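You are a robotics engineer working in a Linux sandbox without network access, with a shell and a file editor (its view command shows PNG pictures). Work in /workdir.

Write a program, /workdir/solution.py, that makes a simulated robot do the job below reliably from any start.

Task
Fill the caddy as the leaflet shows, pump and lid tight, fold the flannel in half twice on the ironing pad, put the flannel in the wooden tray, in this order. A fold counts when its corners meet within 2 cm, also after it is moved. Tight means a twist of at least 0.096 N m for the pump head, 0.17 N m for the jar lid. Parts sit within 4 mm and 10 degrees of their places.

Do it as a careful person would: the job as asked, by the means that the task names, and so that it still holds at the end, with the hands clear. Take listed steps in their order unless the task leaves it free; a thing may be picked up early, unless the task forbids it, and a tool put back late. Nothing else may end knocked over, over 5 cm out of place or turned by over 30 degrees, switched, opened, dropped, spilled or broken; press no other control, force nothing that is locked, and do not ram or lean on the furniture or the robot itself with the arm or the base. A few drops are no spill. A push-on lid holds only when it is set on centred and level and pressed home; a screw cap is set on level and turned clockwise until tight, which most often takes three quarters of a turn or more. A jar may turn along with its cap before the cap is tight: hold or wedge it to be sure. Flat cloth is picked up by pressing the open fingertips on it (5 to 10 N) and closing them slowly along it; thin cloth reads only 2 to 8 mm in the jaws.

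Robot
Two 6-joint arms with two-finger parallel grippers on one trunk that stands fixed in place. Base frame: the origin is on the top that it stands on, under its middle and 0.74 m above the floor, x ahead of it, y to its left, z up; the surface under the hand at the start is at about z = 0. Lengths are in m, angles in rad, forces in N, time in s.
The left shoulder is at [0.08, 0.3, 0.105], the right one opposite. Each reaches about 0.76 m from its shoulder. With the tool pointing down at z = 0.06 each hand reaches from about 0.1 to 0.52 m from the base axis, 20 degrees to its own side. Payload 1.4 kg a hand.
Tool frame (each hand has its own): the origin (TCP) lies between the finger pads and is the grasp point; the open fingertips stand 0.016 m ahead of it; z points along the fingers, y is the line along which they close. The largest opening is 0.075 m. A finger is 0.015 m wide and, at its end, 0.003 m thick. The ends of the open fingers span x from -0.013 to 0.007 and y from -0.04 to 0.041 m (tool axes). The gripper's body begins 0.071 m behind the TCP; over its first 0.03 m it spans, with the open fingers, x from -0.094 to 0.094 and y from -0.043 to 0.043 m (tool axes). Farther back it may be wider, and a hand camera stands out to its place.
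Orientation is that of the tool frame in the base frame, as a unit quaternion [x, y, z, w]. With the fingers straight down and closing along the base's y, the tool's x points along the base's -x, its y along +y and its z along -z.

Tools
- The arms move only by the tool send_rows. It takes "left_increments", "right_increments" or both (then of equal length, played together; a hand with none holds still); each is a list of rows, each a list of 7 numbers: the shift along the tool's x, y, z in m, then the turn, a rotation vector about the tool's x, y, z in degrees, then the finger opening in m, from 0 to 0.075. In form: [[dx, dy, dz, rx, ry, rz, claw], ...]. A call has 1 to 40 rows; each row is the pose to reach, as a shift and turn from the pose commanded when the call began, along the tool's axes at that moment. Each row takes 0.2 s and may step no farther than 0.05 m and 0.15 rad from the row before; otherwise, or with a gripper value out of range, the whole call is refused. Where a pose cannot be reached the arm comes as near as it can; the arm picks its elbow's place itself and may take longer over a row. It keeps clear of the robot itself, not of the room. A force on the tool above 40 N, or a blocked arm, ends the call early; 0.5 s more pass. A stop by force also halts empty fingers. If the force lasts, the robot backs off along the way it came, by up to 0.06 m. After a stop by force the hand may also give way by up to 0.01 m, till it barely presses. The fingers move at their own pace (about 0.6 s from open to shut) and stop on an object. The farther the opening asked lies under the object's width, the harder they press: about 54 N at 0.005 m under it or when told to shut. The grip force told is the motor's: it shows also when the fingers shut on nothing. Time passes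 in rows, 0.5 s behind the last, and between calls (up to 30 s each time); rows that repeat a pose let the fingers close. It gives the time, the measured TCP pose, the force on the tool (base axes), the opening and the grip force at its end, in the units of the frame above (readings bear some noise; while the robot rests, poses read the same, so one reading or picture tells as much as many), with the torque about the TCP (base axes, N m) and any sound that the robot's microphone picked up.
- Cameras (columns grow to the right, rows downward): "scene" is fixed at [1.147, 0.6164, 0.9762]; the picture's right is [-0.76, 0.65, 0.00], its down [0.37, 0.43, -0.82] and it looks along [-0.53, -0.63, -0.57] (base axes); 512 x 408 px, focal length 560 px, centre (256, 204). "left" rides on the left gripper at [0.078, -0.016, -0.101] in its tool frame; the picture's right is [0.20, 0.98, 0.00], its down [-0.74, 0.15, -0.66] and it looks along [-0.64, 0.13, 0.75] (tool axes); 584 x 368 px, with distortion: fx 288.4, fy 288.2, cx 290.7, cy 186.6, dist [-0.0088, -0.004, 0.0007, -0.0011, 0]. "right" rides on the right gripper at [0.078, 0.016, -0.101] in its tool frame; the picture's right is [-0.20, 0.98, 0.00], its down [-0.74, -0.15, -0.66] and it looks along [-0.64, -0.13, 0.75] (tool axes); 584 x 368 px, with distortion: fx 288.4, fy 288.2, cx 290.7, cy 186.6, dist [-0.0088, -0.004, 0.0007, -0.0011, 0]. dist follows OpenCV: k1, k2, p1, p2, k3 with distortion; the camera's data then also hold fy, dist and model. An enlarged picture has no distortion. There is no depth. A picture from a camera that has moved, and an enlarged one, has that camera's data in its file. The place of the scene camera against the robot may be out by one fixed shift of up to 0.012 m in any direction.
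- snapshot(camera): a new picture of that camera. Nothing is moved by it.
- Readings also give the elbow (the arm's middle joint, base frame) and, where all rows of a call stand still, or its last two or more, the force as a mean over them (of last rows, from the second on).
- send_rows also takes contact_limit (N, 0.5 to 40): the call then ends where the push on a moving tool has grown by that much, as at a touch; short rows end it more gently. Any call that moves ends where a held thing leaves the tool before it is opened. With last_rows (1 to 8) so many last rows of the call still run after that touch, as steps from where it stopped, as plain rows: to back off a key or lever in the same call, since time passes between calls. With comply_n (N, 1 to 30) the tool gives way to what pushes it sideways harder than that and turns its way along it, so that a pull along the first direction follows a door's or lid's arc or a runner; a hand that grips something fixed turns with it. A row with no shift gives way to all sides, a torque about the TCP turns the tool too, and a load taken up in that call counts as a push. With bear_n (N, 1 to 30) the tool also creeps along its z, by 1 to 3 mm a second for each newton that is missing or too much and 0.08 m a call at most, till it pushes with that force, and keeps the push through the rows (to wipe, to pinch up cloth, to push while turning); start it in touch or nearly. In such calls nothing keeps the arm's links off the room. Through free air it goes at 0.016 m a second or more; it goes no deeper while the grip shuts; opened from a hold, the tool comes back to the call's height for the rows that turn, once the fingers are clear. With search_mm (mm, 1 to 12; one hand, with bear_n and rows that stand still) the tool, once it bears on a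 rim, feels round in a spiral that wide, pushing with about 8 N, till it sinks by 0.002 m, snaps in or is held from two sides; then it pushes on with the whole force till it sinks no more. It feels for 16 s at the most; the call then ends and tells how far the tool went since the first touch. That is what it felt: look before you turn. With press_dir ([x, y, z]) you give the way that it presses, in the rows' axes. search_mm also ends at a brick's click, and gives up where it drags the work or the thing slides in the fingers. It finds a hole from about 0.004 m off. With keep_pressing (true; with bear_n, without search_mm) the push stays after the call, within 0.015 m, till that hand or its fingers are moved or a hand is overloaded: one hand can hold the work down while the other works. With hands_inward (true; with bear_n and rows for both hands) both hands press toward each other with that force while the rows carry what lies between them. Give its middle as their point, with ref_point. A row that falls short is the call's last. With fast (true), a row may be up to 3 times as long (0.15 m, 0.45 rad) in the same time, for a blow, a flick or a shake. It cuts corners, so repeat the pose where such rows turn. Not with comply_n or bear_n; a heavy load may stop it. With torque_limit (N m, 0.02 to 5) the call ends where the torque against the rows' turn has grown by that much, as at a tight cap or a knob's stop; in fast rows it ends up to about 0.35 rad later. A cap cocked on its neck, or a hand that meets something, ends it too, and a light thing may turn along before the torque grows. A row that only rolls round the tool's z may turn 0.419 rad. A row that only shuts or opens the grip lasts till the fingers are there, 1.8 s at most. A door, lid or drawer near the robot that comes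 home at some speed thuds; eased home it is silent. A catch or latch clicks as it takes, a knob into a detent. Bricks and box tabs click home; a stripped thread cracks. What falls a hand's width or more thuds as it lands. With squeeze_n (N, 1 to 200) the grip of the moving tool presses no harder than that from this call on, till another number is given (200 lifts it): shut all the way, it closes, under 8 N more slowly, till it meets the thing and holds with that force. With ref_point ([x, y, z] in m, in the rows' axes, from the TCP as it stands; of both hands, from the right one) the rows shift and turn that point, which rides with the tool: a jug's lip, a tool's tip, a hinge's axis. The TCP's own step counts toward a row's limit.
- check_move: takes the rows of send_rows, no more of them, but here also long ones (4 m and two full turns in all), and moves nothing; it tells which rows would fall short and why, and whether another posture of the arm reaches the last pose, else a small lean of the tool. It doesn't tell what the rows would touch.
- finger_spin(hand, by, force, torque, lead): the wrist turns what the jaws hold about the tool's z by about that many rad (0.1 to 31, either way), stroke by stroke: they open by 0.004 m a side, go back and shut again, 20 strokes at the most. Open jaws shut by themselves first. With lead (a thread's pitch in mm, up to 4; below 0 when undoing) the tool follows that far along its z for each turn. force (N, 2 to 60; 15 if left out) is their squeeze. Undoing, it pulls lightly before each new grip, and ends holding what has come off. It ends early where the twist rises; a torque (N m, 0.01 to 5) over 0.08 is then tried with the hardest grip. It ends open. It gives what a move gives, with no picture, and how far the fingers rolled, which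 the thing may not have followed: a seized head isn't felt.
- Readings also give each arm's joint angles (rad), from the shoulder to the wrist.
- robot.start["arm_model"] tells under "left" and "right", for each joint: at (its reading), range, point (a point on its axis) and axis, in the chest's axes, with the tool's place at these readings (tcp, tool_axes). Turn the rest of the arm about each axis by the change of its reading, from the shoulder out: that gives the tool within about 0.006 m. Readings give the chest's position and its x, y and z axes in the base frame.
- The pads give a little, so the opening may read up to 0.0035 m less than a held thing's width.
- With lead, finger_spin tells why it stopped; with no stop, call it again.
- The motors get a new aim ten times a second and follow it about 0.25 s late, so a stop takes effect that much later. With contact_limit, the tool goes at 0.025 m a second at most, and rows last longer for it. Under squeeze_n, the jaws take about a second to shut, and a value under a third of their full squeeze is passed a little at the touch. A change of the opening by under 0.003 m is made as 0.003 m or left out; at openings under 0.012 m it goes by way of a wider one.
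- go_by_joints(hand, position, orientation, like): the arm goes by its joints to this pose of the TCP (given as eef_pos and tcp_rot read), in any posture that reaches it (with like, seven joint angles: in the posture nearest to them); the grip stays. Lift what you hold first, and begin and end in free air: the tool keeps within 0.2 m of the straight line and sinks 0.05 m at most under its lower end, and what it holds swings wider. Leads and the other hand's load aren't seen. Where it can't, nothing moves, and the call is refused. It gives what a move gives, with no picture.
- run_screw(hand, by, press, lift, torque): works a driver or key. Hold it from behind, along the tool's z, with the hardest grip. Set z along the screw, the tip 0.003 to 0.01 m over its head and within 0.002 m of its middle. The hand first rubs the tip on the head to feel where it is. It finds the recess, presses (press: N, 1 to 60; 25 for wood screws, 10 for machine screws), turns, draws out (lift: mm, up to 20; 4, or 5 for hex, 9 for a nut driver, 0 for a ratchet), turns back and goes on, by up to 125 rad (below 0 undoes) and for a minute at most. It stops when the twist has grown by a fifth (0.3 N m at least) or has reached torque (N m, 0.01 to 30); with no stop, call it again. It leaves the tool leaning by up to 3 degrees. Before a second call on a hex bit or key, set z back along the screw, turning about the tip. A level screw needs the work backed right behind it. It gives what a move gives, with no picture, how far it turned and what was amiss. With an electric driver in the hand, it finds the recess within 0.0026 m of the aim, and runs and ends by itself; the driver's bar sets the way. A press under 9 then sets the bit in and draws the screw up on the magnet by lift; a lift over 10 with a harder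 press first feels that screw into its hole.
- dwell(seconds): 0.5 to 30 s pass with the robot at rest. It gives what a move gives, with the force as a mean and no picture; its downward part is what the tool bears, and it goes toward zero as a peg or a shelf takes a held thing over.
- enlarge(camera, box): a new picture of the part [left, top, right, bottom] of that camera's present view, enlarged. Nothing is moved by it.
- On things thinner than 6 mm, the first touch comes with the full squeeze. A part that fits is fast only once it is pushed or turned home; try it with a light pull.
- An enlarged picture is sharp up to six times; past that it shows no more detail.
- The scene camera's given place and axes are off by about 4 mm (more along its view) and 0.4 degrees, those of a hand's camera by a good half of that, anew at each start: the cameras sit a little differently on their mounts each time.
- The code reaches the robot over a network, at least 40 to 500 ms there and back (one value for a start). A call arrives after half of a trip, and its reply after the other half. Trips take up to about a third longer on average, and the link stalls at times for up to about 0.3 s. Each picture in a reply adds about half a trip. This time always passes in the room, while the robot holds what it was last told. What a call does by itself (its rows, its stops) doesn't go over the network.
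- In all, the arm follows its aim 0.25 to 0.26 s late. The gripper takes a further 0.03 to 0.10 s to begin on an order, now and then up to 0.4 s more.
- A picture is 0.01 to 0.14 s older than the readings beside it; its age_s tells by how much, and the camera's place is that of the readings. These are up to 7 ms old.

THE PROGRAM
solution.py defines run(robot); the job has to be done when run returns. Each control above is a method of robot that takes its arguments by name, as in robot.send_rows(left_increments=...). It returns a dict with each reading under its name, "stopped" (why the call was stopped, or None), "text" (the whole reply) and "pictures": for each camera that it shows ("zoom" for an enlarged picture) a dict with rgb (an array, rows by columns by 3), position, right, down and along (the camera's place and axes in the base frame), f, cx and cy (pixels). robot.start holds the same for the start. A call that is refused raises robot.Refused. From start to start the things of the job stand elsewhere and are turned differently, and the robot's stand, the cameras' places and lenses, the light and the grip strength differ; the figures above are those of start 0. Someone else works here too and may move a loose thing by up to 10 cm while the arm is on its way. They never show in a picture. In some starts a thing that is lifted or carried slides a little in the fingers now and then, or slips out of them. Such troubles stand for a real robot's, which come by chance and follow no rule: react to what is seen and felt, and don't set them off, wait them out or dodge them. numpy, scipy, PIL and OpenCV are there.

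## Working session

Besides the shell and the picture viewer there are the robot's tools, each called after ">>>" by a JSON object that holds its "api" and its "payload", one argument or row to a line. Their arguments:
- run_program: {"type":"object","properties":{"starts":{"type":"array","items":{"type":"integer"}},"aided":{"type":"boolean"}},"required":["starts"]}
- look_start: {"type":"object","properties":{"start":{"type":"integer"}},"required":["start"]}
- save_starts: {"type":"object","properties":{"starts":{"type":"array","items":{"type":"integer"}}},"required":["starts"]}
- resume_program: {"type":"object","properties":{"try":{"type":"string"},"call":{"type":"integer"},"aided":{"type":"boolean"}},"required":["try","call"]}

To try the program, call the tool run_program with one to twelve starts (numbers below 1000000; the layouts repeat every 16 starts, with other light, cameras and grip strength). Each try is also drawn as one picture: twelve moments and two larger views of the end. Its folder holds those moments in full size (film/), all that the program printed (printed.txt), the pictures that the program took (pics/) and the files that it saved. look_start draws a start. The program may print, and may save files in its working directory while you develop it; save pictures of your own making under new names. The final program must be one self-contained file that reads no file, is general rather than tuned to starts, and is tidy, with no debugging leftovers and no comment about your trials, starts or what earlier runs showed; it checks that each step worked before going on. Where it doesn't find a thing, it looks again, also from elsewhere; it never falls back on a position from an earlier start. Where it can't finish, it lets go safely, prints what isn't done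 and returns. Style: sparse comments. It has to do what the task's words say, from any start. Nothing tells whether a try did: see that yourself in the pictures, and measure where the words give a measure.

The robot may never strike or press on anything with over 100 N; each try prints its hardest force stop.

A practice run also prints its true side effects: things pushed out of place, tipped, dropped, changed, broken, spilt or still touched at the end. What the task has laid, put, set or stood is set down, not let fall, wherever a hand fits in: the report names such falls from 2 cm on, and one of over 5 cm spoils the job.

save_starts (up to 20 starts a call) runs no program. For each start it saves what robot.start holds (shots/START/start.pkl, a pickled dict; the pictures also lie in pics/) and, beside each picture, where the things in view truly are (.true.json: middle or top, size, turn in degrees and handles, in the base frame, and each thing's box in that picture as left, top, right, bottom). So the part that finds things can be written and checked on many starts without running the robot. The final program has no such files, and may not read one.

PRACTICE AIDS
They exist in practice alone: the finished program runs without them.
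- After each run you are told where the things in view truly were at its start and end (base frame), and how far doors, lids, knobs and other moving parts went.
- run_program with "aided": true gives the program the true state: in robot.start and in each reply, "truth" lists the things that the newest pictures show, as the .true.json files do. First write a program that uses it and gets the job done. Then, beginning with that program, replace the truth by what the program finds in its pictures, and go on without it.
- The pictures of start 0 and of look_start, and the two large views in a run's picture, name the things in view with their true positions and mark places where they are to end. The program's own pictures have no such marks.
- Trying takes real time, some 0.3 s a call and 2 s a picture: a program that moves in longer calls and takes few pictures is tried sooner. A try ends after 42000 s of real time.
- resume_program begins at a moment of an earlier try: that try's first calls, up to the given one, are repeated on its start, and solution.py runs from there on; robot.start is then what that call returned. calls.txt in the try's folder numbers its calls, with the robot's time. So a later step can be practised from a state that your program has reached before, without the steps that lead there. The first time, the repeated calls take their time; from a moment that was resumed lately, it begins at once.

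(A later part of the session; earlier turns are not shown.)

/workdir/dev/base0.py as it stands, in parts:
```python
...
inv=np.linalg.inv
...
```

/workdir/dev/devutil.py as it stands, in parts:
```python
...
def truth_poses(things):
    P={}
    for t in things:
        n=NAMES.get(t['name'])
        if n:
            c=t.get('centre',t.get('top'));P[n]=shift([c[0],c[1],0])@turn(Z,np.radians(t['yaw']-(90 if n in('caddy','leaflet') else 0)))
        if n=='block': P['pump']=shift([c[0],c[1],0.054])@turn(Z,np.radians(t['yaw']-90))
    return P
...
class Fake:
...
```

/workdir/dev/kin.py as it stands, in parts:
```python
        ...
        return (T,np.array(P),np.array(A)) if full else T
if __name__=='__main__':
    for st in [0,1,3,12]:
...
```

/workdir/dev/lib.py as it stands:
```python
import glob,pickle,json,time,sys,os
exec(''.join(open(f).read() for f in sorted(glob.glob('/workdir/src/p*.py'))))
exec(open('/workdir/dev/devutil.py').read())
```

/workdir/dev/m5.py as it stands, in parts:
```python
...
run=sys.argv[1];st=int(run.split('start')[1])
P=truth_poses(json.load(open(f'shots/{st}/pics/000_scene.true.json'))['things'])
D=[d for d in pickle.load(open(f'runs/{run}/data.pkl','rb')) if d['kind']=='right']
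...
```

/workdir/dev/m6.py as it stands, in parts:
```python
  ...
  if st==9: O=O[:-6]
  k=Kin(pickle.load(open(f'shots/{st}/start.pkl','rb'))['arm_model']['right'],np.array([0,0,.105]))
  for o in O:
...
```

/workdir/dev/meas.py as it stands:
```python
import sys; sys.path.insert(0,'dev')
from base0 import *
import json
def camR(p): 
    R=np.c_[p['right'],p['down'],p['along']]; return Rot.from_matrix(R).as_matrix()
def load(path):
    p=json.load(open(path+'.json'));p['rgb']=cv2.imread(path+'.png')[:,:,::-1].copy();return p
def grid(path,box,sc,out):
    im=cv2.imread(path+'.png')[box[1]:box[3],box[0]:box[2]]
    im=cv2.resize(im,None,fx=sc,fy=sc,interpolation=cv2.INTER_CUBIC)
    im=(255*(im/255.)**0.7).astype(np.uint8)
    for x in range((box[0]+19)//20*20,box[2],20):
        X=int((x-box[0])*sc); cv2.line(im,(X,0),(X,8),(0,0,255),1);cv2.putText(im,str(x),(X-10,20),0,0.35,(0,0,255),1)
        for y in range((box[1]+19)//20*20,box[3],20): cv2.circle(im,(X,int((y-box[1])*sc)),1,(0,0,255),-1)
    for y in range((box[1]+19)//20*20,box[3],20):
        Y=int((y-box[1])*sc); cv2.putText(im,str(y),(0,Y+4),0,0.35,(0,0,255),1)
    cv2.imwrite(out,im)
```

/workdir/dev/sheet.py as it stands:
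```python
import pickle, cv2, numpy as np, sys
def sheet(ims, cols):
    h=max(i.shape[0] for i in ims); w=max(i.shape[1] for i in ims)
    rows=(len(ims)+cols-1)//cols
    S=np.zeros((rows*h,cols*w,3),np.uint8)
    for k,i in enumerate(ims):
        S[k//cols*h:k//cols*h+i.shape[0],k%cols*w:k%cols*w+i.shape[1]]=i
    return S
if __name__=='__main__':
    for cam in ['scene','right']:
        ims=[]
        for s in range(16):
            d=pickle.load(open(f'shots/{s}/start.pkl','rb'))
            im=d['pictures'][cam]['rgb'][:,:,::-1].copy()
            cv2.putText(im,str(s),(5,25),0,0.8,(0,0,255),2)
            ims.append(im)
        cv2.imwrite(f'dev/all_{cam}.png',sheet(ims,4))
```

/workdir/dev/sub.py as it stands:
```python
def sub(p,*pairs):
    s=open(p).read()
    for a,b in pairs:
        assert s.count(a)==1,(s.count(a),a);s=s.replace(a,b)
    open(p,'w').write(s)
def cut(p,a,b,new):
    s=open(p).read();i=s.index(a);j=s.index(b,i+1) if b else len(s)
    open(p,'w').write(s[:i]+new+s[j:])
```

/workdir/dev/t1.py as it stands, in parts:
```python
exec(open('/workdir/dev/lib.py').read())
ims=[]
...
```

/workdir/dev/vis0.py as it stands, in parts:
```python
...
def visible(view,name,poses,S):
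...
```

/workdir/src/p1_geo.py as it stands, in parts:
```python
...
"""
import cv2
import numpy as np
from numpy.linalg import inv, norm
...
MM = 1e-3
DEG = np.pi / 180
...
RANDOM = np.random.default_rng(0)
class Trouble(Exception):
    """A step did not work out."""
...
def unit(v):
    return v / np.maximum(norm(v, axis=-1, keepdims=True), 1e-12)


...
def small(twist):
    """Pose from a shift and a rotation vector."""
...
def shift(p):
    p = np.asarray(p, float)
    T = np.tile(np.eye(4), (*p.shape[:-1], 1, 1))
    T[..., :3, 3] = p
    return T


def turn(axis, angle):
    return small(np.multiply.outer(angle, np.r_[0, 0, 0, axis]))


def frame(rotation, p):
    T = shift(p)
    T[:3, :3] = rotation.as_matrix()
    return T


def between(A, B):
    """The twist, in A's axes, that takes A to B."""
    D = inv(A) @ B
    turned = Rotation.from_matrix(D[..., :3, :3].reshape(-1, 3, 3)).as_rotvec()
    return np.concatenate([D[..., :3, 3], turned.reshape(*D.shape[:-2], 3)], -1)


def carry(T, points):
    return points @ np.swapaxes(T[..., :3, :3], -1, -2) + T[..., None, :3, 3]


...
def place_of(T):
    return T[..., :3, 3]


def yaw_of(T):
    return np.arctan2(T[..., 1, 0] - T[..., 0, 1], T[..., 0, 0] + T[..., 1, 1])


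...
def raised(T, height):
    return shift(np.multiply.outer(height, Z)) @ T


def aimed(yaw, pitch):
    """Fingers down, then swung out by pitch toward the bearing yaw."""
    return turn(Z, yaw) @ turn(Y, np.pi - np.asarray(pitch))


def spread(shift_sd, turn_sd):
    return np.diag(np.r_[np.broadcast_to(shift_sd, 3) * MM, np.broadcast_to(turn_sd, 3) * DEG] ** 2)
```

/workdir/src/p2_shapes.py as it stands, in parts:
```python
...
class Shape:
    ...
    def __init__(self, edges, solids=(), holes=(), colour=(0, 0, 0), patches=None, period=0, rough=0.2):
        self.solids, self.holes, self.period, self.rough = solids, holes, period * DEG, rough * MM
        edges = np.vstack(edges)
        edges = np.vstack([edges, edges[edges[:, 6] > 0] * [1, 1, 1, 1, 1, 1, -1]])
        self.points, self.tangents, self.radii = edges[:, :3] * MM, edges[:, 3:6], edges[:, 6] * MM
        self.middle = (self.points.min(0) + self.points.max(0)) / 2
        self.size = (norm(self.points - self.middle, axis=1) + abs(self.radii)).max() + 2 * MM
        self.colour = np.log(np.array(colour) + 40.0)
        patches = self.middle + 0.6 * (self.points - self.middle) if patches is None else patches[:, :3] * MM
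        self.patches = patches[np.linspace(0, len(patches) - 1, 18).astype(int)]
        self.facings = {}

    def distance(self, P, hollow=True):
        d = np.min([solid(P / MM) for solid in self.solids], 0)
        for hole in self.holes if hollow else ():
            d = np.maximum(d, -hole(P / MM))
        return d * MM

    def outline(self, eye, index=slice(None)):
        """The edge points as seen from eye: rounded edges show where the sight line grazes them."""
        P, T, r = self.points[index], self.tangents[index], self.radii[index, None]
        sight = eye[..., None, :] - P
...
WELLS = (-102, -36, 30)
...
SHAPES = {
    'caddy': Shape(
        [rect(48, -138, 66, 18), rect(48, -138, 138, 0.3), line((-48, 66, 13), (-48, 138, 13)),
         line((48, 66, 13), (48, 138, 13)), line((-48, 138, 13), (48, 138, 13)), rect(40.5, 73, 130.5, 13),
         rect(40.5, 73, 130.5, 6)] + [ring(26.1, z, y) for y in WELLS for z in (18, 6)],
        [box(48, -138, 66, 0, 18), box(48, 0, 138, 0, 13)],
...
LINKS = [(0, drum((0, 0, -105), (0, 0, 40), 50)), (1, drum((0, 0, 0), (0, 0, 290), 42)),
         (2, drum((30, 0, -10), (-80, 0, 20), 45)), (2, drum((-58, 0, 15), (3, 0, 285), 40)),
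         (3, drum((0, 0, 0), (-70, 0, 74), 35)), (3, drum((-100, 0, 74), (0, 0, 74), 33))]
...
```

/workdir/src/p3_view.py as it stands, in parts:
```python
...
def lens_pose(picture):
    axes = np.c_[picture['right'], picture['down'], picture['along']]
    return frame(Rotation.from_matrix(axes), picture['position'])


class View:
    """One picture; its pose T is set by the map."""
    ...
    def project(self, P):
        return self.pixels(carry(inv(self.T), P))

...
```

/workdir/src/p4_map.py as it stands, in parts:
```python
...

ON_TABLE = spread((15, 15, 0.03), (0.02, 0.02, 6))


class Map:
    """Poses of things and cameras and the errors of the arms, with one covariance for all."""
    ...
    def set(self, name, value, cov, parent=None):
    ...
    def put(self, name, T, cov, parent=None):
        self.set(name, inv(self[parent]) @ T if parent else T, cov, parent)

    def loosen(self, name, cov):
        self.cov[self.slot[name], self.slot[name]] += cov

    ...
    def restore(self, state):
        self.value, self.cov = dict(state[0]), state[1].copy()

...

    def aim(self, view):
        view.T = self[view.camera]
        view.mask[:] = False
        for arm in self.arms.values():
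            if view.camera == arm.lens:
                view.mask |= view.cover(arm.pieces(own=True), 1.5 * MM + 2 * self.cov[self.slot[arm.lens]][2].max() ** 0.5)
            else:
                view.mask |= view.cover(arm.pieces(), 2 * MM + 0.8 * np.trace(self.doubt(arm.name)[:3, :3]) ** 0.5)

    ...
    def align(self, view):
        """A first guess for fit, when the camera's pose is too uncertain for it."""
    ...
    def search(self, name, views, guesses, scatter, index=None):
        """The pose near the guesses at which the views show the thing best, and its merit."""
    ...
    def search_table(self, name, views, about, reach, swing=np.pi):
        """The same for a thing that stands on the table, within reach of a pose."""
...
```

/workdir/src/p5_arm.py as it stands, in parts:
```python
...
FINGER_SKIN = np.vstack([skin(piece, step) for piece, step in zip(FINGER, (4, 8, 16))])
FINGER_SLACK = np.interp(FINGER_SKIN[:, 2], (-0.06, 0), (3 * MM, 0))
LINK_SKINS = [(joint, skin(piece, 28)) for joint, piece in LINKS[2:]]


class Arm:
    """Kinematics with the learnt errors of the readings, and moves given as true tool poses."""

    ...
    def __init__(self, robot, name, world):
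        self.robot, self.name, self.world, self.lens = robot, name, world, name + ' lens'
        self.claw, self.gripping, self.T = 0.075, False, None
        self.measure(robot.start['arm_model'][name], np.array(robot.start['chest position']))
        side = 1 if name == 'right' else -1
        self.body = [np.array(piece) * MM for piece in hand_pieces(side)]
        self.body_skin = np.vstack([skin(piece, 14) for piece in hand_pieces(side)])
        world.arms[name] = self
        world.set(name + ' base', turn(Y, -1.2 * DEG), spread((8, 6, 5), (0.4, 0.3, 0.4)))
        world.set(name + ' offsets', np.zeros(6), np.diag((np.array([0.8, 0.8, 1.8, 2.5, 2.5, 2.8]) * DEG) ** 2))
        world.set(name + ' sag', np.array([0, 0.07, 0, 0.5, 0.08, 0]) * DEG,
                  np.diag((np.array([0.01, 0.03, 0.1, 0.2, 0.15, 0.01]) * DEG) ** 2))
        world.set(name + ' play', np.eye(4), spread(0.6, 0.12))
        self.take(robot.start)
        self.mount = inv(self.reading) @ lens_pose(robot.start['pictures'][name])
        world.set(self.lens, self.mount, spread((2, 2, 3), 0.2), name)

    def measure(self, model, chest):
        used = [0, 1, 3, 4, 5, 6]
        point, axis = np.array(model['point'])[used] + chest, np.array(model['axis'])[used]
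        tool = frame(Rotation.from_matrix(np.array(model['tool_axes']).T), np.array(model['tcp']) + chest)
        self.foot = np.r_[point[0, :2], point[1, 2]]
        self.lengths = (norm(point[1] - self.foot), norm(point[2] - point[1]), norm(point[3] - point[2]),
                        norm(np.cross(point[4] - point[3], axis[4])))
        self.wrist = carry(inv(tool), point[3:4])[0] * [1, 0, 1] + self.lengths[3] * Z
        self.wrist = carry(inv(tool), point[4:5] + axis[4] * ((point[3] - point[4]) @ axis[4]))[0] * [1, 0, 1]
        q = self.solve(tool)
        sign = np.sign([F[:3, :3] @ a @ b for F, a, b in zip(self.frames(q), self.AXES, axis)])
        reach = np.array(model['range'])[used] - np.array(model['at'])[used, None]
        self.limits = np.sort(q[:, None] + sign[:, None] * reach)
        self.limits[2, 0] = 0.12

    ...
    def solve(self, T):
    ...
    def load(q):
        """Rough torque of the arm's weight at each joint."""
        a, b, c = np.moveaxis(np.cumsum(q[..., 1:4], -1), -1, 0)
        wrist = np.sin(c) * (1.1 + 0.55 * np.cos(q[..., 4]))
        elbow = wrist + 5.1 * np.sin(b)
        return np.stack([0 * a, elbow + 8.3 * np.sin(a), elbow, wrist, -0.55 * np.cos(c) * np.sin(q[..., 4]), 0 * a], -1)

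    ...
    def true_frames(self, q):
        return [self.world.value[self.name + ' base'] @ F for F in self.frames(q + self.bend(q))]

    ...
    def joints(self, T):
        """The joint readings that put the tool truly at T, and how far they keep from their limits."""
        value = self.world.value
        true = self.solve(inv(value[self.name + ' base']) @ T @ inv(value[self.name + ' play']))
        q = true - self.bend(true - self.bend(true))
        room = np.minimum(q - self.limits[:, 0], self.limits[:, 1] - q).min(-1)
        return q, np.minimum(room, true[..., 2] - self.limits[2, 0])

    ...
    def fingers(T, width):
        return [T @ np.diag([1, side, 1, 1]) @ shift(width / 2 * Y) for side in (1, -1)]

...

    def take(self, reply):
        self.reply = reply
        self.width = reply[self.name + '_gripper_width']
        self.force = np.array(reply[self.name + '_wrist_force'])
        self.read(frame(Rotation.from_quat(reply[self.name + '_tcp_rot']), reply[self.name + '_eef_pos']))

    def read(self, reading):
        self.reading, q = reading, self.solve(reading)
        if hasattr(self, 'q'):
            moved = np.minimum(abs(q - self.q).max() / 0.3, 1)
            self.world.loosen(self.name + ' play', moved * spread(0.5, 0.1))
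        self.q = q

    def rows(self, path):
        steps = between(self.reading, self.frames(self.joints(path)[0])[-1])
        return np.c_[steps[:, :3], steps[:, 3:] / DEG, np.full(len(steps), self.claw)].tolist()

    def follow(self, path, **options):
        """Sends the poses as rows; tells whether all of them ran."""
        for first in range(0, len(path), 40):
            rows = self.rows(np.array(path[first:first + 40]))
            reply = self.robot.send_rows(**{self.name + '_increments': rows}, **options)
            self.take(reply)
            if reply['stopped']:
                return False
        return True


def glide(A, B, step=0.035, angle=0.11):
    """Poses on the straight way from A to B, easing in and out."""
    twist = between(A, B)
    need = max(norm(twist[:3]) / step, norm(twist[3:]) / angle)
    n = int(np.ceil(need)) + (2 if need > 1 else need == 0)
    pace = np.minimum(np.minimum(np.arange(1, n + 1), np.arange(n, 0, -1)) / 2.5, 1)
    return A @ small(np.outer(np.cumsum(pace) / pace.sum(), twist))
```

```bash
cd /workdir && cat dev/m7.py | head -30; python - <<'E'
import pickle,numpy as np
np.set_printoptions(precision=2,suppress=True,linewidth=200)
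D=pickle.load(open('runs/006_start2/data.pkl','rb'))
for i in list(range(1,25))+list(range(140,160)):
    d,p=D[i],D[i-1]
    print(i,d['n'],d['hold'],'dcmd',(d['qc']-p['qc'])*1000,'dq',(d['q']-p['q'])*1000,'err',(d['q']-d['qc'])*1000)
E
```

```text
import sys; sys.path.insert(0,'dev')
from meas import *
from vis0 import *
x=np.load('dev/cam3.npy')
def V(f):
    v=View(load(f));v.T=nudge(v.T,np.r_[x[3:],x[:3]]);return v
def onplane(v,T,uv,ax,val):
    o=carry(inv(T),v.T[:3,3]);d=v.ray(uv)@T[:3,:3];return (o+d*((val-o[ax])/d[:,ax:ax+1]))*1000
v=V('runs/003_start3/pics/005_zoom');L=flat(-0.015,-0.64,np.radians(-9))
P=lambda p:np.array(p)/1.3-0.5
print(onplane(v,L,P([(27,100),(148,478),(101,372)]),1,-0.21),onplane(v,L,P([(533,13),(627,331)]),1,0.21))
print(onplane(v,L,P([(148,478),(627,331),(101,372)]),2,0.001))
grid('runs/004_start3/pics/037_zoom',(350,130,512,380),4,'dev/a.png')
grid('runs/003_start3/pics/011_zoom',(330,30,512,170),5,'dev/b.png')
a,b=cv2.imread('dev/a.png'),cv2.imread('dev/b.png')
im=pickle.load(open('shots/8/start.pkl','rb'))['pictures']['scene']['rgb'][170:350,200:450,::-1]
from sheet import sheet
cv2.imwrite('dev/v.png',np.hstack([a,sheet([b,cv2.resize(im,None,fx=3.6,fy=3.6,interpolation=cv2.INTER_CUBIC)],1)[:1000] if 0 else cv2.copyMakeBorder(b,0,300,0,0,0)]))
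1 1 0 dcmd [ 0.97  0.83  0.28  1.5  -2.28 -0.41] dq [-2.2   4.03 -0.7   2.45 -1.87 -2.88] err [-1.7  -2.59 -2.66  5.73 -4.47 -1.68]
2 1 0 dcmd [-0.13 -0.38 -0.6  -0.47  0.06 -0.17] dq [ 0.59 -0.73  0.85 -1.26  1.81  0.28] err [-0.97 -2.94 -1.21  4.93 -2.71 -1.23]
3 1 3 dcmd [ 2.86 -8.21 -5.46 -0.71 -1.22  0.75] dq [ 2.85 -0.47 -1.05 -0.39  0.01  3.86] err [-0.98  4.8   3.2   5.26 -1.48  1.88]
4 3 3 dcmd [ 6.05 -3.   -0.65  5.98  2.05  2.06] dq [ 4.22 -0.24 -5.05  3.81 -0.16  1.47] err [-2.8   7.55 -1.2   3.09 -3.69  1.29]
5 1 3 dcmd [-5.55  0.99  0.84 -4.13 -2.05 -0.25] dq [-3.27 -1.78  2.8  -2.76 -1.78 -0.18] err [-0.52  4.79  0.75  4.46 -3.42  1.35]
6 3 3 dcmd [-0.05  0.55 -1.04  1.54  2.78  0.94] dq [-0.9   2.46 -8.91  5.32  1.3  -1.13] err [-1.37  6.7  -7.12  8.25 -4.9  -0.72]
7 1 0 dcmd [ 0.4  -0.09  1.41 -1.39  0.88 -0.09] dq [0. 0. 0. 0. 0. 0.] err [-1.78  6.79 -8.52  9.64 -5.78 -0.63]
8 1 3 dcmd [-0.19  1.23 -2.49 -3.57  0.52 -1.46] dq [ 0.61 -1.18  2.64 -6.64  3.6  -1.81] err [-0.98  4.38 -3.4   6.57 -2.7  -0.98]
9 3 0 dcmd [ 1.94 -4.59  1.34  3.6  -1.   -2.42] dq [ 2.17 -0.72  1.47 -0.92  0.45  0.32] err [-0.75  8.25 -3.27  2.05 -1.25  1.76]
10 1 3 dcmd [  6.73  -2.18 -11.34  -1.13  -3.62   6.34] dq [ 4.73 -0.97 -8.7   2.51 -6.7  -0.35] err [-2.75  9.46 -0.63  5.69 -4.32 -4.93]
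11 3 0 dcmd [-13.82  -8.87   8.15   5.24  -4.99  -0.19] dq [ -4.6  -12.02   7.73   0.52   2.08   4.1 ] err [ 6.47  6.31 -1.05  0.97  2.75 -0.64]
12 3 0 dcmd [ 0.79  1.39  0.58 -0.72  1.43 -2.43] dq [-2.87  1.24  0.67 -2.04 -0.54  0.01] err [ 2.8   6.16 -0.97 -0.36  0.78  1.8 ]
13 1 3 dcmd [-0.02 -3.21  1.64 -2.38  2.89 -0.43] dq [ 0.   -0.06 -0.32  0.38  0.   -0.  ] err [ 2.83  9.31 -2.92  2.39 -2.11  2.23]
14 1 3 dcmd [ 0.26  0.35 -0.95  1.45  0.05 -0.72] dq [-0.01 -0.92  0.9   0.02 -0.01 -0.01] err [ 2.55  8.04 -1.07  0.96 -2.17  2.93]
15 3 0 dcmd [-0.33  2.06  0.64 -0.36 -0.56  0.47] dq [-0.23 -0.1   0.55 -0.44 -0.08 -0.21] err [ 2.65  5.87 -1.16  0.88 -1.69  2.25]
16 3 0 dcmd [ 1.41 -0.42 -1.89  0.26  2.73 -1.02] dq [-3.58  1.75 -2.98  3.98 -1.77 -3.26] err [-2.34  8.04 -2.26  4.6  -6.19  0.01]
17 1 3 dcmd [ 0.4   0.29  0.17 -0.72  0.58 -0.37] dq [ 1.76 -0.7  -3.88  0.7   2.71  1.26] err [-0.98  7.06 -6.31  6.03 -4.06  1.64]
18 3 0 dcmd [-6.97 -1.45 -6.94 -0.28 -8.97 -8.69] dq [-3.14  0.23 -3.65  1.92 -3.61 -9.78] err [ 2.85  8.73 -3.01  8.23  1.3   0.55]
19 3 0 dcmd [ 0.09  1.13  1.52 -0.74  0.24  0.91] dq [-1.2  -0.26 -0.91 -0.6  -1.91 -2.6 ] err [ 1.56  7.34 -5.45  8.37 -0.84 -2.95]
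20 3 0 dcmd [ 0.97  0.54 -0.12 -1.18  0.07  2.07] dq [ 0.83 -0.34  1.03 -3.57  1.27  3.38] err [ 1.43  6.46 -4.29  5.98  0.36 -1.65]
21 1 0 dcmd [  1.37 -16.     0.93   6.97  -1.44  -4.7 ] dq [  3.9  -14.94   0.88   2.73   2.64  -0.13] err [ 3.96  7.52 -4.35  1.73  4.44  2.92]
22 3 0 dcmd [ 5.33 17.68  2.57 -5.31 -0.48 -0.01] dq [ 2.15  4.21  4.82 -4.56  0.96 -0.82] err [ 0.78 -5.95 -2.1   2.49  5.88  2.11]
23 3 0 dcmd [-0.34  1.54 -4.25  2.18 -1.17 -2.95] dq [-0.33  0.13 -0.59  0.46 -0.12 -0.31] err [ 0.78 -7.35  1.56  0.76  6.93  4.74]
24 1 0 dcmd [ 3.71  2.23 -6.48 22.56  7.65 -8.4 ] dq [  0.67   3.22  -2.08  18.09  -1.14 -12.99] err [-2.26 -6.37  5.96 -3.7  -1.86  0.15]
140 1 0 dcmd [-3.42  4.76 -2.17 -4.04 -2.4  -2.33] dq [-3.13  1.08  0.31 -4.44 -0.54 -1.99] err [-0.28 -2.01  2.18  3.39  1.09  0.01]
141 3 3 dcmd [ 2.85 -4.64 -1.08  2.55  1.28  1.86] dq [ 1.86  0.51 -5.78  6.55 -1.42 -0.65] err [-1.27  3.15 -2.51  7.38 -1.6  -2.51]
142 3 3 dcmd [-1.31  2.11  1.98  1.62  1.13  1.15] dq [ 0.01  0.44 -0.25  0.11  3.26  2.15] err [ 0.04  1.48 -4.74  5.88  0.53 -1.51]
143 1 3 dcmd [-1.12  5.32  0.52 -0.72 -3.67  0.66] dq [ 0.34 -0.06  9.72 -7.73  1.09 -0.89] err [ 1.51 -3.9   4.45 -1.13  5.28 -3.06]
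144 3 0 dcmd [-0.13  3.13  0.67 -0.59 -0.39 -0.44] dq [ -1.71   9.23 -10.82   8.91  -7.47  -0.31] err [-0.07  2.2  -7.04  8.37 -1.81 -2.93]
145 1 3 dcmd [ 4.49 -0.44  5.84 -3.06 -0.3   2.73] dq [ 4.51 -1.22  1.85 -3.42  2.12  4.12] err [ -0.06   1.41 -11.03   8.01   0.62  -1.54]
146 1 0 dcmd [ 0.03  1.86 -1.55 -0.37  0.67 -0.34] dq [ 0.11 -0.3   0.82 -0.52  0.04  0.1 ] err [ 0.02 -0.75 -8.66  7.86 -0.01 -1.1 ]
147 1 0 dcmd [-1.55  0.23  0.36  2.08  0.09  4.63] dq [-1.35  1.66 -0.33  2.73 -2.23  0.82] err [ 0.22  0.68 -9.35  8.51 -2.33 -4.91]
148 3 0 dcmd [-2.34  0.82  1.32  5.96  3.43 -1.37] dq [-0.75  0.36  5.17  0.6   1.87  0.62] err [ 1.81  0.22 -5.49  3.15 -3.9  -2.91]
149 3 0 dcmd [-0.29 -1.11  1.51 -0.22  3.44 -1.73] dq [-2.71 -0.06  0.89 -0.79 -0.98 -2.53] err [-0.61  1.26 -6.12  2.58 -8.32 -3.7 ]
150 1 0 dcmd [0. 0. 0. 0. 0. 0.] dq [ 0.33 -0.14  0.59 -0.46  0.12  0.31] err [-0.28  1.12 -5.52  2.12 -8.2  -3.39]
151 1 0 dcmd [0. 0. 0. 0. 0. 0.] dq [-0.23 -0.16  0.22 -0.06 -0.08 -0.21] err [-0.51  0.97 -5.3   2.06 -8.28 -3.61]
152 1 0 dcmd [0. 0. 0. 0. 0. 0.] dq [0. 0. 0. 0. 0. 0.] err [-0.51  0.97 -5.3   2.06 -8.28 -3.61]
153 1 0 dcmd [0. 0. 0. 0. 0. 0.] dq [0. 0. 0. 0. 0. 0.] err [-0.51  0.97 -5.3   2.06 -8.28 -3.61]
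154 1 0 dcmd [0. 0. 0. 0. 0. 0.] dq [-0.    0.06  0.32 -0.38 -0.   -0.  ] err [-0.51  1.02 -4.98  1.68 -8.28 -3.61]
155 1 0 dcmd [0. 0. 0. 0. 0. 0.] dq [-0.23 -0.16  0.22 -0.06 -0.08 -0.21] err [-0.74  0.87 -4.76  1.62 -8.36 -3.82]
156 1 0 dcmd [0. 0. 0. 0. 0. 0.] dq [ 0.1  -0.35  0.49 -0.14  0.04  0.1 ] err [-0.63  0.51 -4.27  1.48 -8.32 -3.73]
157 1 0 dcmd [0. 0. 0. 0. 0. 0.] dq [0. 0. 0. 0. 0. 0.] err [-0.63  0.51 -4.27  1.48 -8.32 -3.73]
158 1 0 dcmd [0. 0. 0. 0. 0. 0.] dq [0. 0. 0. 0. 0. 0.] err [-0.63  0.51 -4.27  1.48 -8.32 -3.73]
159 1 0 dcmd [0. 0. 0. 0. 0. 0.] dq [-0.    0.06  0.32 -0.38 -0.   -0.  ] err [-0.63  0.57 -3.95  1.1  -8.32 -3.73]
```

```bash
cd /workdir && python - <<'E'
import sys; sys.path.insert(0,'dev')
from sub import sub,cut
sub('src/p2_shapes.py',
("""        self.facings = {}

    def distance""","""        self.facings = {}

    @cached_property
    def skin(self):
        eyes = 9 * np.vstack([turn(Z, np.arange(6) * np.pi / 6)[:, 0, :3] + 0.01 * Z, Z + 0.01 * X])
        P = self.outline(eyes).reshape(-1, 3) / MM
        P = P[np.unique(np.round(P / 4), axis=0, return_index=True)[1]]
        P = skin(P[ConvexHull(P, qhull_options='QJ').vertices], 10)
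        return P[np.unique(np.round(P / (6 * MM)), axis=0, return_index=True)[1]]

    def distance"""))
sub('src/p1_geo.py',('''"""
import cv2''','''"""
from collections import namedtuple
from functools import cached_property

import cv2'''))
sub('src/p4_map.py',
("""    def aim(self, view):""","""    def distance(self, P, ignore=()):
        \"\"\"How far the points are from the table, the robot's post and the things, up to FAR.\"\"\"
        flat = P.reshape(-1, 3)
        d = np.minimum(np.minimum(flat[:, 2], np.hypot(flat[:, 0], flat[:, 1]) - POST_RADIUS), FAR)
        layers = {}
        for name in self.things:
            if name not in ignore and self.parent[name] not in self.arms:
                T, shape = self[name], SHAPES[name]
                corners = carry(T, shape.points)
                low, high = corners.min(0) - FAR - abs(shape.radii).max(), corners.max(0) + FAR + abs(shape.radii).max()
                layer = int(high[2] / 0.05) + 1
                if layer not in layers:
                    index = np.flatnonzero(flat[:, 2] < 0.05 * layer)
                    layers[layer] = index, flat[index, 0], flat[index, 1]
                index, x, y = layers[layer]
                near = index[(x > low[0]) & (x < high[0]) & (y > low[1]) & (y < high[1])]
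                d[near] = np.minimum(d[near], shape.distance(carry(inv(T), flat[near]), name == 'tray'))
        return d.reshape(P.shape[:-1])

    def aim(self, view):"""),
("""ON_TABLE = spread((15, 15, 0.03), (0.02, 0.02, 6))
""","""ON_TABLE = spread((15, 15, 0.03), (0.02, 0.02, 6))
POST_RADIUS = 0.06
FAR = 0.03
"""))
sub('src/p5_arm.py',
("""        self.wrist = carry(inv(tool), point[3:4])[0] * [1, 0, 1] + self.lengths[3] * Z
""",""),
("self.claw, self.gripping, self.T = 0.075, False, None","self.claw, self.gripping, self.held = OPEN, False, None"),
("""LINK_SKINS = [(joint, skin(piece, 28)) for joint, piece in LINKS[2:]]
""","""LINK_SKINS = [(joint, skin(piece, 28)) for joint, piece in LINKS[2:]]
TIP = np.array([-1, 0, 11]) * MM
OPEN = 0.075
MARGIN = 10 * MM
"""))
cut('src/p5_arm.py','    def take(self, reply):',None,'''    def take(self, reply):
        self.reply = reply
        self.width = reply[self.name + '_gripper_width']
        self.read(frame(Rotation.from_quat(reply[self.name + '_tcp_rot']), reply[self.name + '_eef_pos']))

    def read(self, reading):
        self.reading, q = reading, self.solve(reading)
        if self.q is not None:
            moved = np.minimum(abs(q - self.q).max() / 0.3, 1)
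            self.world.loosen(self.name + ' play', moved * spread(0.5, 0.1))
        self.q = q

    def clearance(self, T, width, ignore=(), load=None):
        """For each tool pose, the gap between the arm and all things; below zero where it can't reach."""
        poses = T.reshape(-1, 4, 4)
        q, room = self.joints(poses)
        gap, able = np.minimum(room, 0) - FAR, np.flatnonzero(room > 0.02)
        hand = [carry(F, FINGER_SKIN) for F in self.fingers(np.eye(4), width)] + [self.body_skin]
        slack = [FINGER_SLACK, FINGER_SLACK, np.full(len(self.body_skin), 4 * MM)]
        if load is not None:
            hand, slack = hand + [load], slack + [np.zeros(len(load))]
        slack = np.concatenate(slack + [np.full(len(points), 8 * MM) for _, points in LINK_SKINS])
        for first in range(0, len(able), 300):
            some = able[first:first + 300]
            frames = self.true_frames(q[some])
            P = [carry(poses[some], np.vstack(hand))] + [carry(frames[j], points) for j, points in LINK_SKINS]
            gap[some] = (self.world.distance(np.concatenate(P, 1), ignore) - slack).min(1)
        return gap.reshape(T.shape[:-2])

    def sweep(self, a, b, shares):
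        return self.true_frames(a + np.outer(shares, b - a))[-1] @ self.world.value[self.name + ' play']

    def route(self, goal, load=None):
        """A clear way to the goal: the shortest through a random road map, checked edge by edge."""
        if self.held:
            load = carry(self.world.value[self.held], SHAPES[self.held].skin)
        width = self.width if self.gripping else max(self.width, self.claw)
        ends = np.array([self.pose, goal])
        marks = np.array([[0, 0, 0.016], [0.09, 0, -0.11], [-0.09, 0, -0.08]])
        least = np.clip(self.clearance(ends, width, load=load), -FAR, MARGIN) - MM

        def lacks(T):
            away = norm(carry(T, marks)[:, None] - carry(ends, marks), axis=-1).max(-1)
            need = np.minimum((least + 0.15 * away).min(1), MARGIN)
            free = self.clearance(T, width, load=load)
            return (np.where(free > -FAR, free, np.where(away.min(1) < 0.02, FAR, -1)) < need)

        def steps(a, b):
            T = carry(self.sweep(a, b, np.linspace(0, 1, 9)), marks)
            return int(norm(np.diff(T, axis=0), axis=-1).max(1).sum() / (12 * MM)) + 2

        nodes, verdicts = np.array([self.q, self.joints(goal)[0]]), {}
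        for count in (0, 150, 500, 1200):
            which, share = RANDOM.integers(2, size=count), RANDOM.uniform(0, 1, (count, 1))
            scale = RANDOM.uniform(0.1, 1, (count, 1))
            share = np.where(which[:, None], 1 - share * scale, share * scale)
            T = turn(Z, RANDOM.normal(size=count) * scale[:, 0]) @ ends[which]
            if load is None:
                T = T @ turn(Y, 0.4 * RANDOM.normal(size=count) * scale[:, 0])
            T[:, :3, 3] = (1 - share) * ends[0, :3, 3] + share * ends[1, :3, 3] + scale * RANDOM.normal(
                (0, 0, 0.08), 0.06, (count, 3))
            if count:
                nodes = np.vstack([nodes, self.joints(T[~lacks(T)])[0]])
            cost = norm((nodes[:, None] - nodes) * [2, 2, 1.5, 1, 1, 0.7], axis=-1)
            cost = (cost + 0.15 * cost ** 2 + 0.25) * (1 - np.eye(len(nodes)))
            for (a, b), clear in verdicts.items():
                cost[a, b] = cost[b, a] = cost[a, b] * clear
            for _ in range(60):
                length, before = dijkstra(cost, indices=1, return_predecessors=True)
                if np.isinf(length[0]):
                    break
                way = [0]
                while way[-1] != 1:
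                    way.append(before[way[-1]])
                for a, b in zip(way, way[1:]):
                    if (a, b) not in verdicts:
                        shares = np.linspace(0, 1, steps(nodes[a], nodes[b]) + 1)[1:-1]
                        verdicts[a, b] = not lacks(self.sweep(nodes[a], nodes[b], shares)).any()
                    if not verdicts[a, b]:
                        cost[a, b] = cost[b, a] = 0
                        break
                else:
                    return np.vstack([paced(self.sweep(nodes[a], nodes[b], np.linspace(0, 1, 300)))
                                      for a, b in zip(way, way[1:])])
        raise Trouble('the %s hand finds no clear way' % self.name)

    def rows(self, path):
        steps = between(self.reading, self.frames(self.joints(np.array(path))[0])[-1])
        return np.c_[steps[:, :3], steps[:, 3:] / DEG, np.full(len(steps), self.claw)].tolist()

    def send(self, rows, **options):
        self.take(self.robot.send_rows(**{self.name + '_increments': rows}, **options))
        return not self.reply['stopped']

    def follow(self, path, **options):
        """Sends the poses as rows; tells whether all of them ran."""
        return all(self.send(self.rows(path[first:first + 40]), **options) for first in range(0, len(path), 40))

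    def go(self, goal, load=None):
        if not self.follow(self.route(goal, load)):
            raise Trouble('the %s hand was stopped on its way: %s' % (self.name, self.reply['stopped']))

    def glide(self, goal, step=0.03, **options):
        return self.follow(paced(straight(self.pose, goal), step), **options)

    def settle(self, goal, point=TIP, within=0.5 * MM, tries=6):
        """Creeps up on a pose against the joints' friction, till a point of the tool is there."""
        for _ in range(tries):
            miss = (carry(goal, point[None]) - carry(self.pose, point[None]))[0]
            if norm(miss * [1, 1, 0.5]) < within and norm(between(self.pose, goal)[3:]) < DEG:
                return
            self.glide(goal)

    def jaws(self, claw, squeeze=None):
        self.claw, self.gripping = float(min(claw, OPEN)), squeeze is not None
        self.send([[0] * 6 + [self.claw]] * 2, **({'squeeze_n': squeeze} if squeeze else {}))


def straight(A, B):
    return A @ small(np.outer(np.linspace(0, 1, 200), between(A, B)))


def paced(poses, step=0.035, angle=0.115):
    """Rows out of a dense run of poses, easing in and out."""
    moves = between(poses[:-1], poses[1:])
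    gone = np.r_[0, np.cumsum(np.maximum(norm(moves[:, :3], axis=1) / step, norm(moves[:, 3:], axis=1) / angle))]
    n = int(gone[-1]) + 1 + (gone[-1] > 0.3) + (gone[-1] > 1)
    pace = np.minimum(np.minimum(np.arange(1, n + 1), np.arange(n, 0, -1)) / 2, 1)
    index = np.searchsorted(gone, gone[-1] * np.cumsum(pace)[:-1] / pace.sum())
    return poses[np.r_[index, -1]]
''')
sub('src/p5_arm.py',("self.claw, self.gripping, self.held = OPEN, False, None","self.claw, self.gripping, self.held, self.q = OPEN, False, None, None"))
E
cat > src/p6_eyes.py <<'E'
# ---------------------------------------------------------------- looking

Part = namedtuple('Part', 'base seat depth grip widths squeeze')
PARTS = {  # in the leaflet's order; mm: its seat on the base, how deep it sinks in, fingertips over its foot, widths
    'bottle': Part('caddy', (0, WELLS[0], 6), 12, 40, [50], 40),
    'pump': Part('bottle', (0, 0, 87), 58, 2.5, [30.6], 35),
    'jar': Part('caddy', (0, WELLS[1], 6), 12, 15, [50], 40),
    'lid': Part('jar', (0, 0, 32), 10, 2.5, [52], 40),
    'dish': Part('caddy', (0, 101.7, 6), 7, 8, [55], 35),
    'holder': Part('caddy', (0, WELLS[2], 6), 12, 14.5, [50], 35),
    'rest': Part('dish', (0, 0, 10.5), 5.5, 6.5, [45], 25),
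    'tealight': Part('holder', (0, 0, 26), 7, 6.5, [38], 12),
    'soap': Part('rest', (0, 0, 16), 0, 4, [42, 65], 15),
    'shade': Part('holder', (0, 0, 27), 14, 26, [51], 20)}
LOOSE = ['bottle', 'lid', 'dish', 'rest', 'holder', 'tealight', 'jar', 'soap', 'block', 'shade']
NOZZLE = np.flatnonzero(np.isclose(abs(SHAPES['pump'].radii), 3.2 * MM))
SURE = 0.55


def seat_of(name):
    """The part's place in its base's frame."""
    return shift(np.array(PARTS[name].seat) * MM) @ turn(Z, 90 * DEG * (name == 'dish'))


class Eyes:
    """Takes pictures and keeps the map up to date with them."""

    def __init__(self, robot, world):
        self.robot, self.world = robot, world
        self.whole = View(robot.start['pictures']['scene'], 'scene')
        world.set('scene', self.whole.T, spread(8, 0.4))

    def zoom(self, points):
        self.whole.T = self.world['scene']
        uv = self.whole.project(np.array(points))
        half = max((np.ptp(uv, axis=0) / self.whole.size).max(), 1 / 6) * self.whole.size / 2
        half = np.minimum(half, self.whole.size / 2)
        middle = np.clip((uv.min(0) + uv.max(0)) / 2, half, self.whole.size - half)
        reply = self.robot.enlarge(camera='scene', box=np.r_[middle - half, middle + half].tolist())
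        return View(reply['pictures']['zoom'], 'scene')

    def around(self, T, reach, height=0.06):
        return self.zoom(place_of(T) + [[x, y, z] for x in (-reach, reach) for y in (-reach, reach) for z in (0, height)])

    def scene(self):
        return View(self.robot.snapshot(camera='scene')['pictures']['scene'], 'scene')

    def bench(self):
        """The caddy and the parts in front of it."""
        middle = place_of(self.world['caddy']) * [1, 1, 0]
        points = [place_of(self.world[name]) for name in LOOSE if name in self.world.things]
        if len(points) < len(LOOSE):
            points += [middle + (0.29, y, 0) for y in (-0.15, 0.15)]
        points += [middle + (0, y, 0) for y in (-0.1, 0.1)]
        return self.zoom([p + corner for p in points for corner in ((0.05, 0.05, 0), (0.05, -0.05, 0), (-0.05, 0.05, 0.06),
                                                                    (-0.05, -0.05, 0.06))])

    def hand(self, arm):
        picture = self.robot.snapshot(camera=arm.name)['pictures'][arm.name]
        arm.read(lens_pose(picture) @ inv(arm.mount))
        return View(picture, arm.lens)

    @staticmethod
    def agreement(views, names):
        """The share of the visible edge points of these things that lie on edges, and how much of them is visible."""
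        matches = [view.match[name] for view in views for name in names if name in view.match]
        count = sum(map(len, matches))
        return sum(m.sum() for m in matches) / max(count, 1), count / sum(len(SHAPES[name].points) for name in names)

    def fit(self, views):
        """Fits the map to the views; where a hand's camera isn't where it was expected, finds it first."""
        world, state = self.world, self.world.state()
        world.fit(views)
        for arm in world.arms.values():
            for view in views:
                fixed = [name for name in world.things if name not in (arm.held, 'leaflet')]
                if view.camera == arm.lens and self.agreement([view], fixed)[0] < 0.55:
                    first, merit = world.state(), self.agreement([view], fixed)[0]
                    world.restore(state)
                    world.loosen(arm.name + ' play', spread(2, 0.7))
                    world.fit(views, world.align(view))
                    if self.agreement([view], fixed)[0] < merit + 0.05:
                        world.restore(state)
                        world.fit(views)

    def look(self, views):
        """Updates the map; returns the things that are no longer where they were."""
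        world = self.world
        for name in world.things:
            world.loosen(name, spread(0.7, 1) if world.parent[name] in world.arms else spread((0.1, 0.1, 0), (0, 0, 0.05)))
        state = world.state()
        self.fit(views)
        moved = {}
        for name in world.things:
            share, seen = self.agreement(views, [name])
            if world.parent[name] is None and name != 'leaflet' and seen > 0.15 and share < 0.42:
                here = world.search(name, views, world[name][None], np.zeros(6))[1]
                T, merit = world.search_table(name, views, world[name], 0.12)
                if merit > max(here + 0.15 * len(views), 0.4 * len(views)):
                    moved[name] = T
        if moved:
            world.restore(state)
            for name, T in moved.items():
                world.set(name, T, spread((3, 3, 0.03), (0.02, 0.02, 4)))
            self.fit(views)
        return moved

    def find(self, name, views, about, reach, swing=np.pi, sure=SURE):
        T, merit = self.world.search_table(name, views, about, reach, swing)
        if merit > sure:
            self.world.set(name, T, ON_TABLE)
        return merit > sure

    def find_caddy(self):
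        world, whole = self.world, self.whole
        T, merit = world.search_table('caddy', [whole], shift([0.25, -0.3, 0]), 0.65)
        close = self.around(T, 0.16, 0.02)
        guesses = T @ turn(Z, np.pi * (np.arange(200) % 2)) @ small(RANDOM.normal(size=(200, 6)) * [3, 3, 0, 0, 0, 10] * MM)
        T, merit = world.search('caddy', [close], guesses, (4 * MM, 4 * MM, 0, 0, 0, 0.02))
        if merit > 0.4:
            world.set('caddy', T, ON_TABLE)
            world.fit([whole, close])
        return merit > 0.4

    def find_parts(self, views):
        world = self.world
        for name in LOOSE:
            if name not in world.things:
                self.find(name, views, shift(0.1 * X) @ world['caddy'], 0.35, sure=SURE * len(views) ** 0.5)
        if 'block' in world.things and 'pump' not in world.things:
            world.set('pump', shift(54 * MM * Z) @ turn(Z, -yaw_of(world['block'])), spread(0.7, (0.3, 0.3, 6)), 'block')

    def find_nozzle(self, views):
        world = self.world
        T, merit = world.search('pump', views, world['pump'] @ turn(Z, np.arange(0, 2 * np.pi, 0.02)), (0, 0, 0, 0, 0, 0.1), NOZZLE)
        parent = world.parent['pump']
        world.put('pump', T, spread(0.7, (0.5, 0.5, 5)), parent)
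        return merit
E
cat > src/p7_job.py <<'E'
# ---------------------------------------------------------------- the caddy

PITCHES = np.arange(0, 61, 7.5) * DEG
APPROACH = 45 * MM
GOOD_GAP = 8 * MM
Grip = namedtuple('Grip', 'merit tool way pitch width')


def grip_on(height, yaw, pitch):
    """The tool, in a part's frame, with the fingertips at a height over its foot."""
    return shift((height + 5 * np.cos(pitch) + 6 * np.sin(pitch)) * MM * Z) @ aimed(yaw, pitch) @ shift(-TIP)


class Caddy:
    def __init__(self, world, eyes, arm):
        self.world, self.eyes, self.arm = world, eyes, arm

    def best_grip(self, name, poses, pitch, side, spare, lift):
        """Over a part's poses and the turns that make no difference, the grip that has most room."""
        part, period = PARTS[name], SHAPES[name].period % (2 * np.pi)
        yaws = np.arange(0, 2 * np.pi - 0.01, period or 7.5 * DEG) + (1 - side) * np.pi / 2
        tools = (poses.reshape(-1, 1, 4, 4) @ grip_on(part.grip, yaws, pitch)).reshape(-1, 4, 4)
        width = min(part.widths[side] * MM + 2 * spare, OPEN)
        room = self.arm.joints(raised(tools[:, None], np.array([0, lift])))[1].min(1)
        tools, room = tools[room > 0.05], room[room > 0.05]
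        if not len(tools):
            return Grip(-1, None, None, pitch, width)
        ways = unit(Z - np.array([0, 0.7, 9])[:, None] * tools[:, None, :3, 2])
        steps = ways[:, :, None] * np.linspace(4 * MM, APPROACH, 4)[:, None]
        near = self.arm.clearance(raised(tools, 4 * MM), width, [name])
        tools, room, ways, steps, near = (a[np.argsort(-np.minimum(near, GOOD_GAP) - 2 * MM * np.minimum(room, 0.5))[:6]]
                                          for a in (tools, room, ways, steps, near))
        gaps = self.arm.clearance(shift(steps[:, :, 1:]) @ tools[:, None, None], width, [name]).min(-1)
        gaps = np.minimum(gaps - np.array([0, 0.2, 0.4]) * MM, near[:, None] + np.array([0.2, 0.1, 0]) * MM)
        merit = np.minimum(gaps, GOOD_GAP) + 0.1 * gaps + 6 * MM * np.minimum(room, 0.4)[:, None] - 3 * MM * pitch
        i, j = np.unravel_index(merit.argmax(), merit.shape)
        return Grip(merit[i, j], tools[i], ways[i, j], pitch, width)

    def options(self, name, T, spare, lift):
        return [self.best_grip(name, T, pitch, side, spare, lift)
                for side in range(len(PARTS[name].widths)) for pitch in PITCHES]
E
cat > dev/t6.py <<'E'
exec(open('/workdir/dev/lib.py').read())
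def truemap(st):
    s=pickle.load(open(f'shots/{st}/start.pkl','rb'))
    w=Map();E=Eyes(Fake(s),w)
    R=Arm(Fake(s),'right',w);L=Arm(Fake(s),'left',w)
    P=truth_poses(json.load(open(f'shots/{st}/pics/000_scene.true.json'))['things'])
    for n,T in P.items(): w.set(n,T,ON_TABLE)
    return w,E,R,L
if __name__=='__main__':
  for st in map(int,sys.argv[1:]):
    w,E,R,L=truemap(st);C=Caddy(w,E,R);t0=time.time()
    print('start',st,place_of(w['caddy']),place_of(w['leaflet']) if 'leaflet' in w.things else None)
    for n,p in PARTS.items():
        if n not in w.things: w.set(n,shift([1,1,0]),ON_TABLE);print(n,'missing')
        A=C.options(n,w[n],6*MM,(55 if n=='pump' else 15)*MM)
        S=w[p.base]@seat_of(n);w.set(n,seat_of(n),ON_TABLE,p.base)
        if n=='pump': w.put(n,shift(place_of(S)),ON_TABLE,p.base)
        B=C.options(n,S,3.5*MM,(p.depth+10)*MM)
        f=lambda G:' '.join('%3.0f/%4.0f'%(g.merit*1000,np.degrees(np.arctan2(-g.tool[0,1],g.tool[1,1]))) if g.tool is not None else '    .   ' for g in G)
        print('%-8s'%n,f(A));print('%-8s'%'',f(B))
    print(time.time()-t0)
E
python dev/t6.py 0 8
```

```text
start 0 [ 0.23  -0.615  0.   ] [ 0.059 -0.654  0.   ]
bottle       .        .     11/ -58  11/ -72  11/ -58  11/ -80  10/-118  10/   2   1/   2
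          11/  45  11/ -68  12/ -68  11/-105  11/ -98  11/ -98  10/-105  10/ -98   7/ -60
pump       8/-168   7/ -48   8/ -48   9/ -40   8/ -78   8/-100   7/-100   7/ -78   7/ -78
             .        .        .      9/ -68   9/ -83   9/ -90   8/ -90   8/ -90   8/ -75
jar       12/  57  12/ -78  12/-108  11/ -92  11/-115  10/ -63   9/ -33   4/ -25  -8/   5
          10/  37   8/  45  -1/  45   8/ -90   9/ -75   8/-113   8/-120   8/-128  -2/-120
lid          .        .        .        .      7/ -44   8/ -29   7/ -37   1/ -37 -22/-112
           9/  37   8/  37   9/ -83   8/ -75   8/ -75   7/ -68   7/ -68   7/ -98   6/-120
dish         .        .        .        .        .      8/ -83   5/ -83 -16/ -83 -16/ -83
           4/  -0   4/  -0   4/  -0 -12/  -0 -31/  -0 -48/  -0 -56/  -0 -58/  -0 -59/  -0
holder   -159/  74     .     11/ -46  11/  -9  11/  -9  10/  -9   9/ -16   4/ -31  -9/ -39
          10/ -83   9/ -83   9/ -83   9/ -83   8/-135   8/ -98   7/-120   6/ -98  -2/ -98
rest      11/  -0  11/  -0  11/  -0  10/  -0  10/  -0  10/  -0   9/  -0   2/  -0 -18/  -0
           8/  -0   8/  -0   7/  -0  -7/  -0 -26/  -0 -43/  -0 -54/  -0 -60/  -0 -59/  -0
tealight  11/-140  11/ -36  11/ -58  10/ -96  10/ -81  10/ -81   9/  24  -2/ -28 -18/ -88
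           7/  37   6/ -83   6/ -83   5/ -83   5/ -60   5/ -98   4/-120   4/-105   3/-105
soap       6/  81 -33/ -99   5/ -99   5/ -99   6/ -99   7/ -99   8/ -99   3/ -99 -21/ -99     .     10/  -9  10/  -9  10/  -9  10/  -9   9/  -9   9/  -9  -0/  -9 -21/  -9
          11/  -0  11/  -0  10/  -0   1/  -0 -18/  -0 -35/  -0 -50/  -0 -57/  -0 -59/  -0  11/ -90  11/ -90  10/ -90  10/ -90  10/ -90   9/ -90   9/ -90   8/ -90  -9/ -90
shade     12/  74  12/ -31  12/ -24  11/ -91  11/ -76  11/ -98  10/ -91   9/  -9   4/  -9
          12/  45  12/ -53  12/ -68  11/-113  11/-105  11/ -98  10/ -98  10/-120   9/-113
3.1534366607666016
start 8 [ 0.23  -0.615  0.   ] [ 0.011 -0.67   0.   ]
bottle       .        .        .     11/ -71  11/ -78  11/-108  10/-108  10/  -3   2/  12
          11/  45  11/ -68  12/ -68  11/-105  11/ -98  11/ -98  10/-105  10/ -90   9/ -45
pump         .        .      8/ -53   9/ -38   8/ -83   8/ -76   7/ -83   7/-106   7/-113
             .        .        .      9/ -68   9/ -83   9/ -90   8/ -90   8/ -90   8/ -75
jar       12/  44  12/ -54  11/-114  11/-121  11/-121  10/-114   9/-114   4/ -31  -8/   6
          10/  37   8/  45  -1/  45   8/ -90   9/ -75   8/-113   8/-120   8/-128  -2/-120
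lid          .        .        .        .        .      7/ -59   7/  -7   1/  -7 -22/ -74
           9/  37   8/  37   9/ -83   8/ -75   8/ -75   7/ -30   7/ -68   7/ -98   6/-120
dish         .        .        .        .        .      8/ -84   2/ -84  -4/ -84 -16/ -84
           4/  -0   4/  -0   4/  -0   3/  -0   3/  -0   3/  -0  -5/  -0 -17/  -0 -20/  -0
holder   -55/  75     .     11/ -38  11/ -30  11/ -98  10/ -90   9/ -90   9/ -90  -9/ -68
          10/ -83   9/ -83   9/ -83   9/ -83   8/-135   8/ -98   7/-120   7/ -30  -2/-105
rest      11/  -7  11/  -7  11/  -7  10/  -7  10/  -7   9/  -7   4/  -7 -13/  -7 -18/  -7
           8/  -0   8/  -0   7/  -0   7/  -0   7/  -0   6/  -0   1/  -0 -12/  -0 -19/  -0
tealight  11/  62  11/ -36  11/ -96  10/ -88  10/ -88  10/-111   9/ -36  -2/ -36 -18/ -66
           7/  37   6/ -83   6/ -83   5/ -83   5/ -60   5/ -98   4/-120   4/-105   3/-105
soap         .        .        .      9/ -93   7/ -93   8/ -93   9/ -93  -0/ -93 -21/ -93     .        .      9/  -3  10/  -3  10/  -3   9/  -3   9/  -3   3/  -3 -21/  -3
          11/  -0  11/  -0  10/  -0  10/  -0  10/  -0   9/  -0   8/  -0  -4/  -0 -14/  -0  11/ -90  11/ -90  10/ -90  10/ -90  10/ -90   9/ -90   9/ -90   8/ -90  -9/ -90
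shade     11/  94 -99/  -3  12/ -26  11/ -63  11/ -56  11/ -78  10/ -78  10/  12   4/  19
          12/  45  12/ -53  12/ -68  11/-113  11/-105  11/ -98  10/ -98  10/-120   9/-113
2.573085308074951
```

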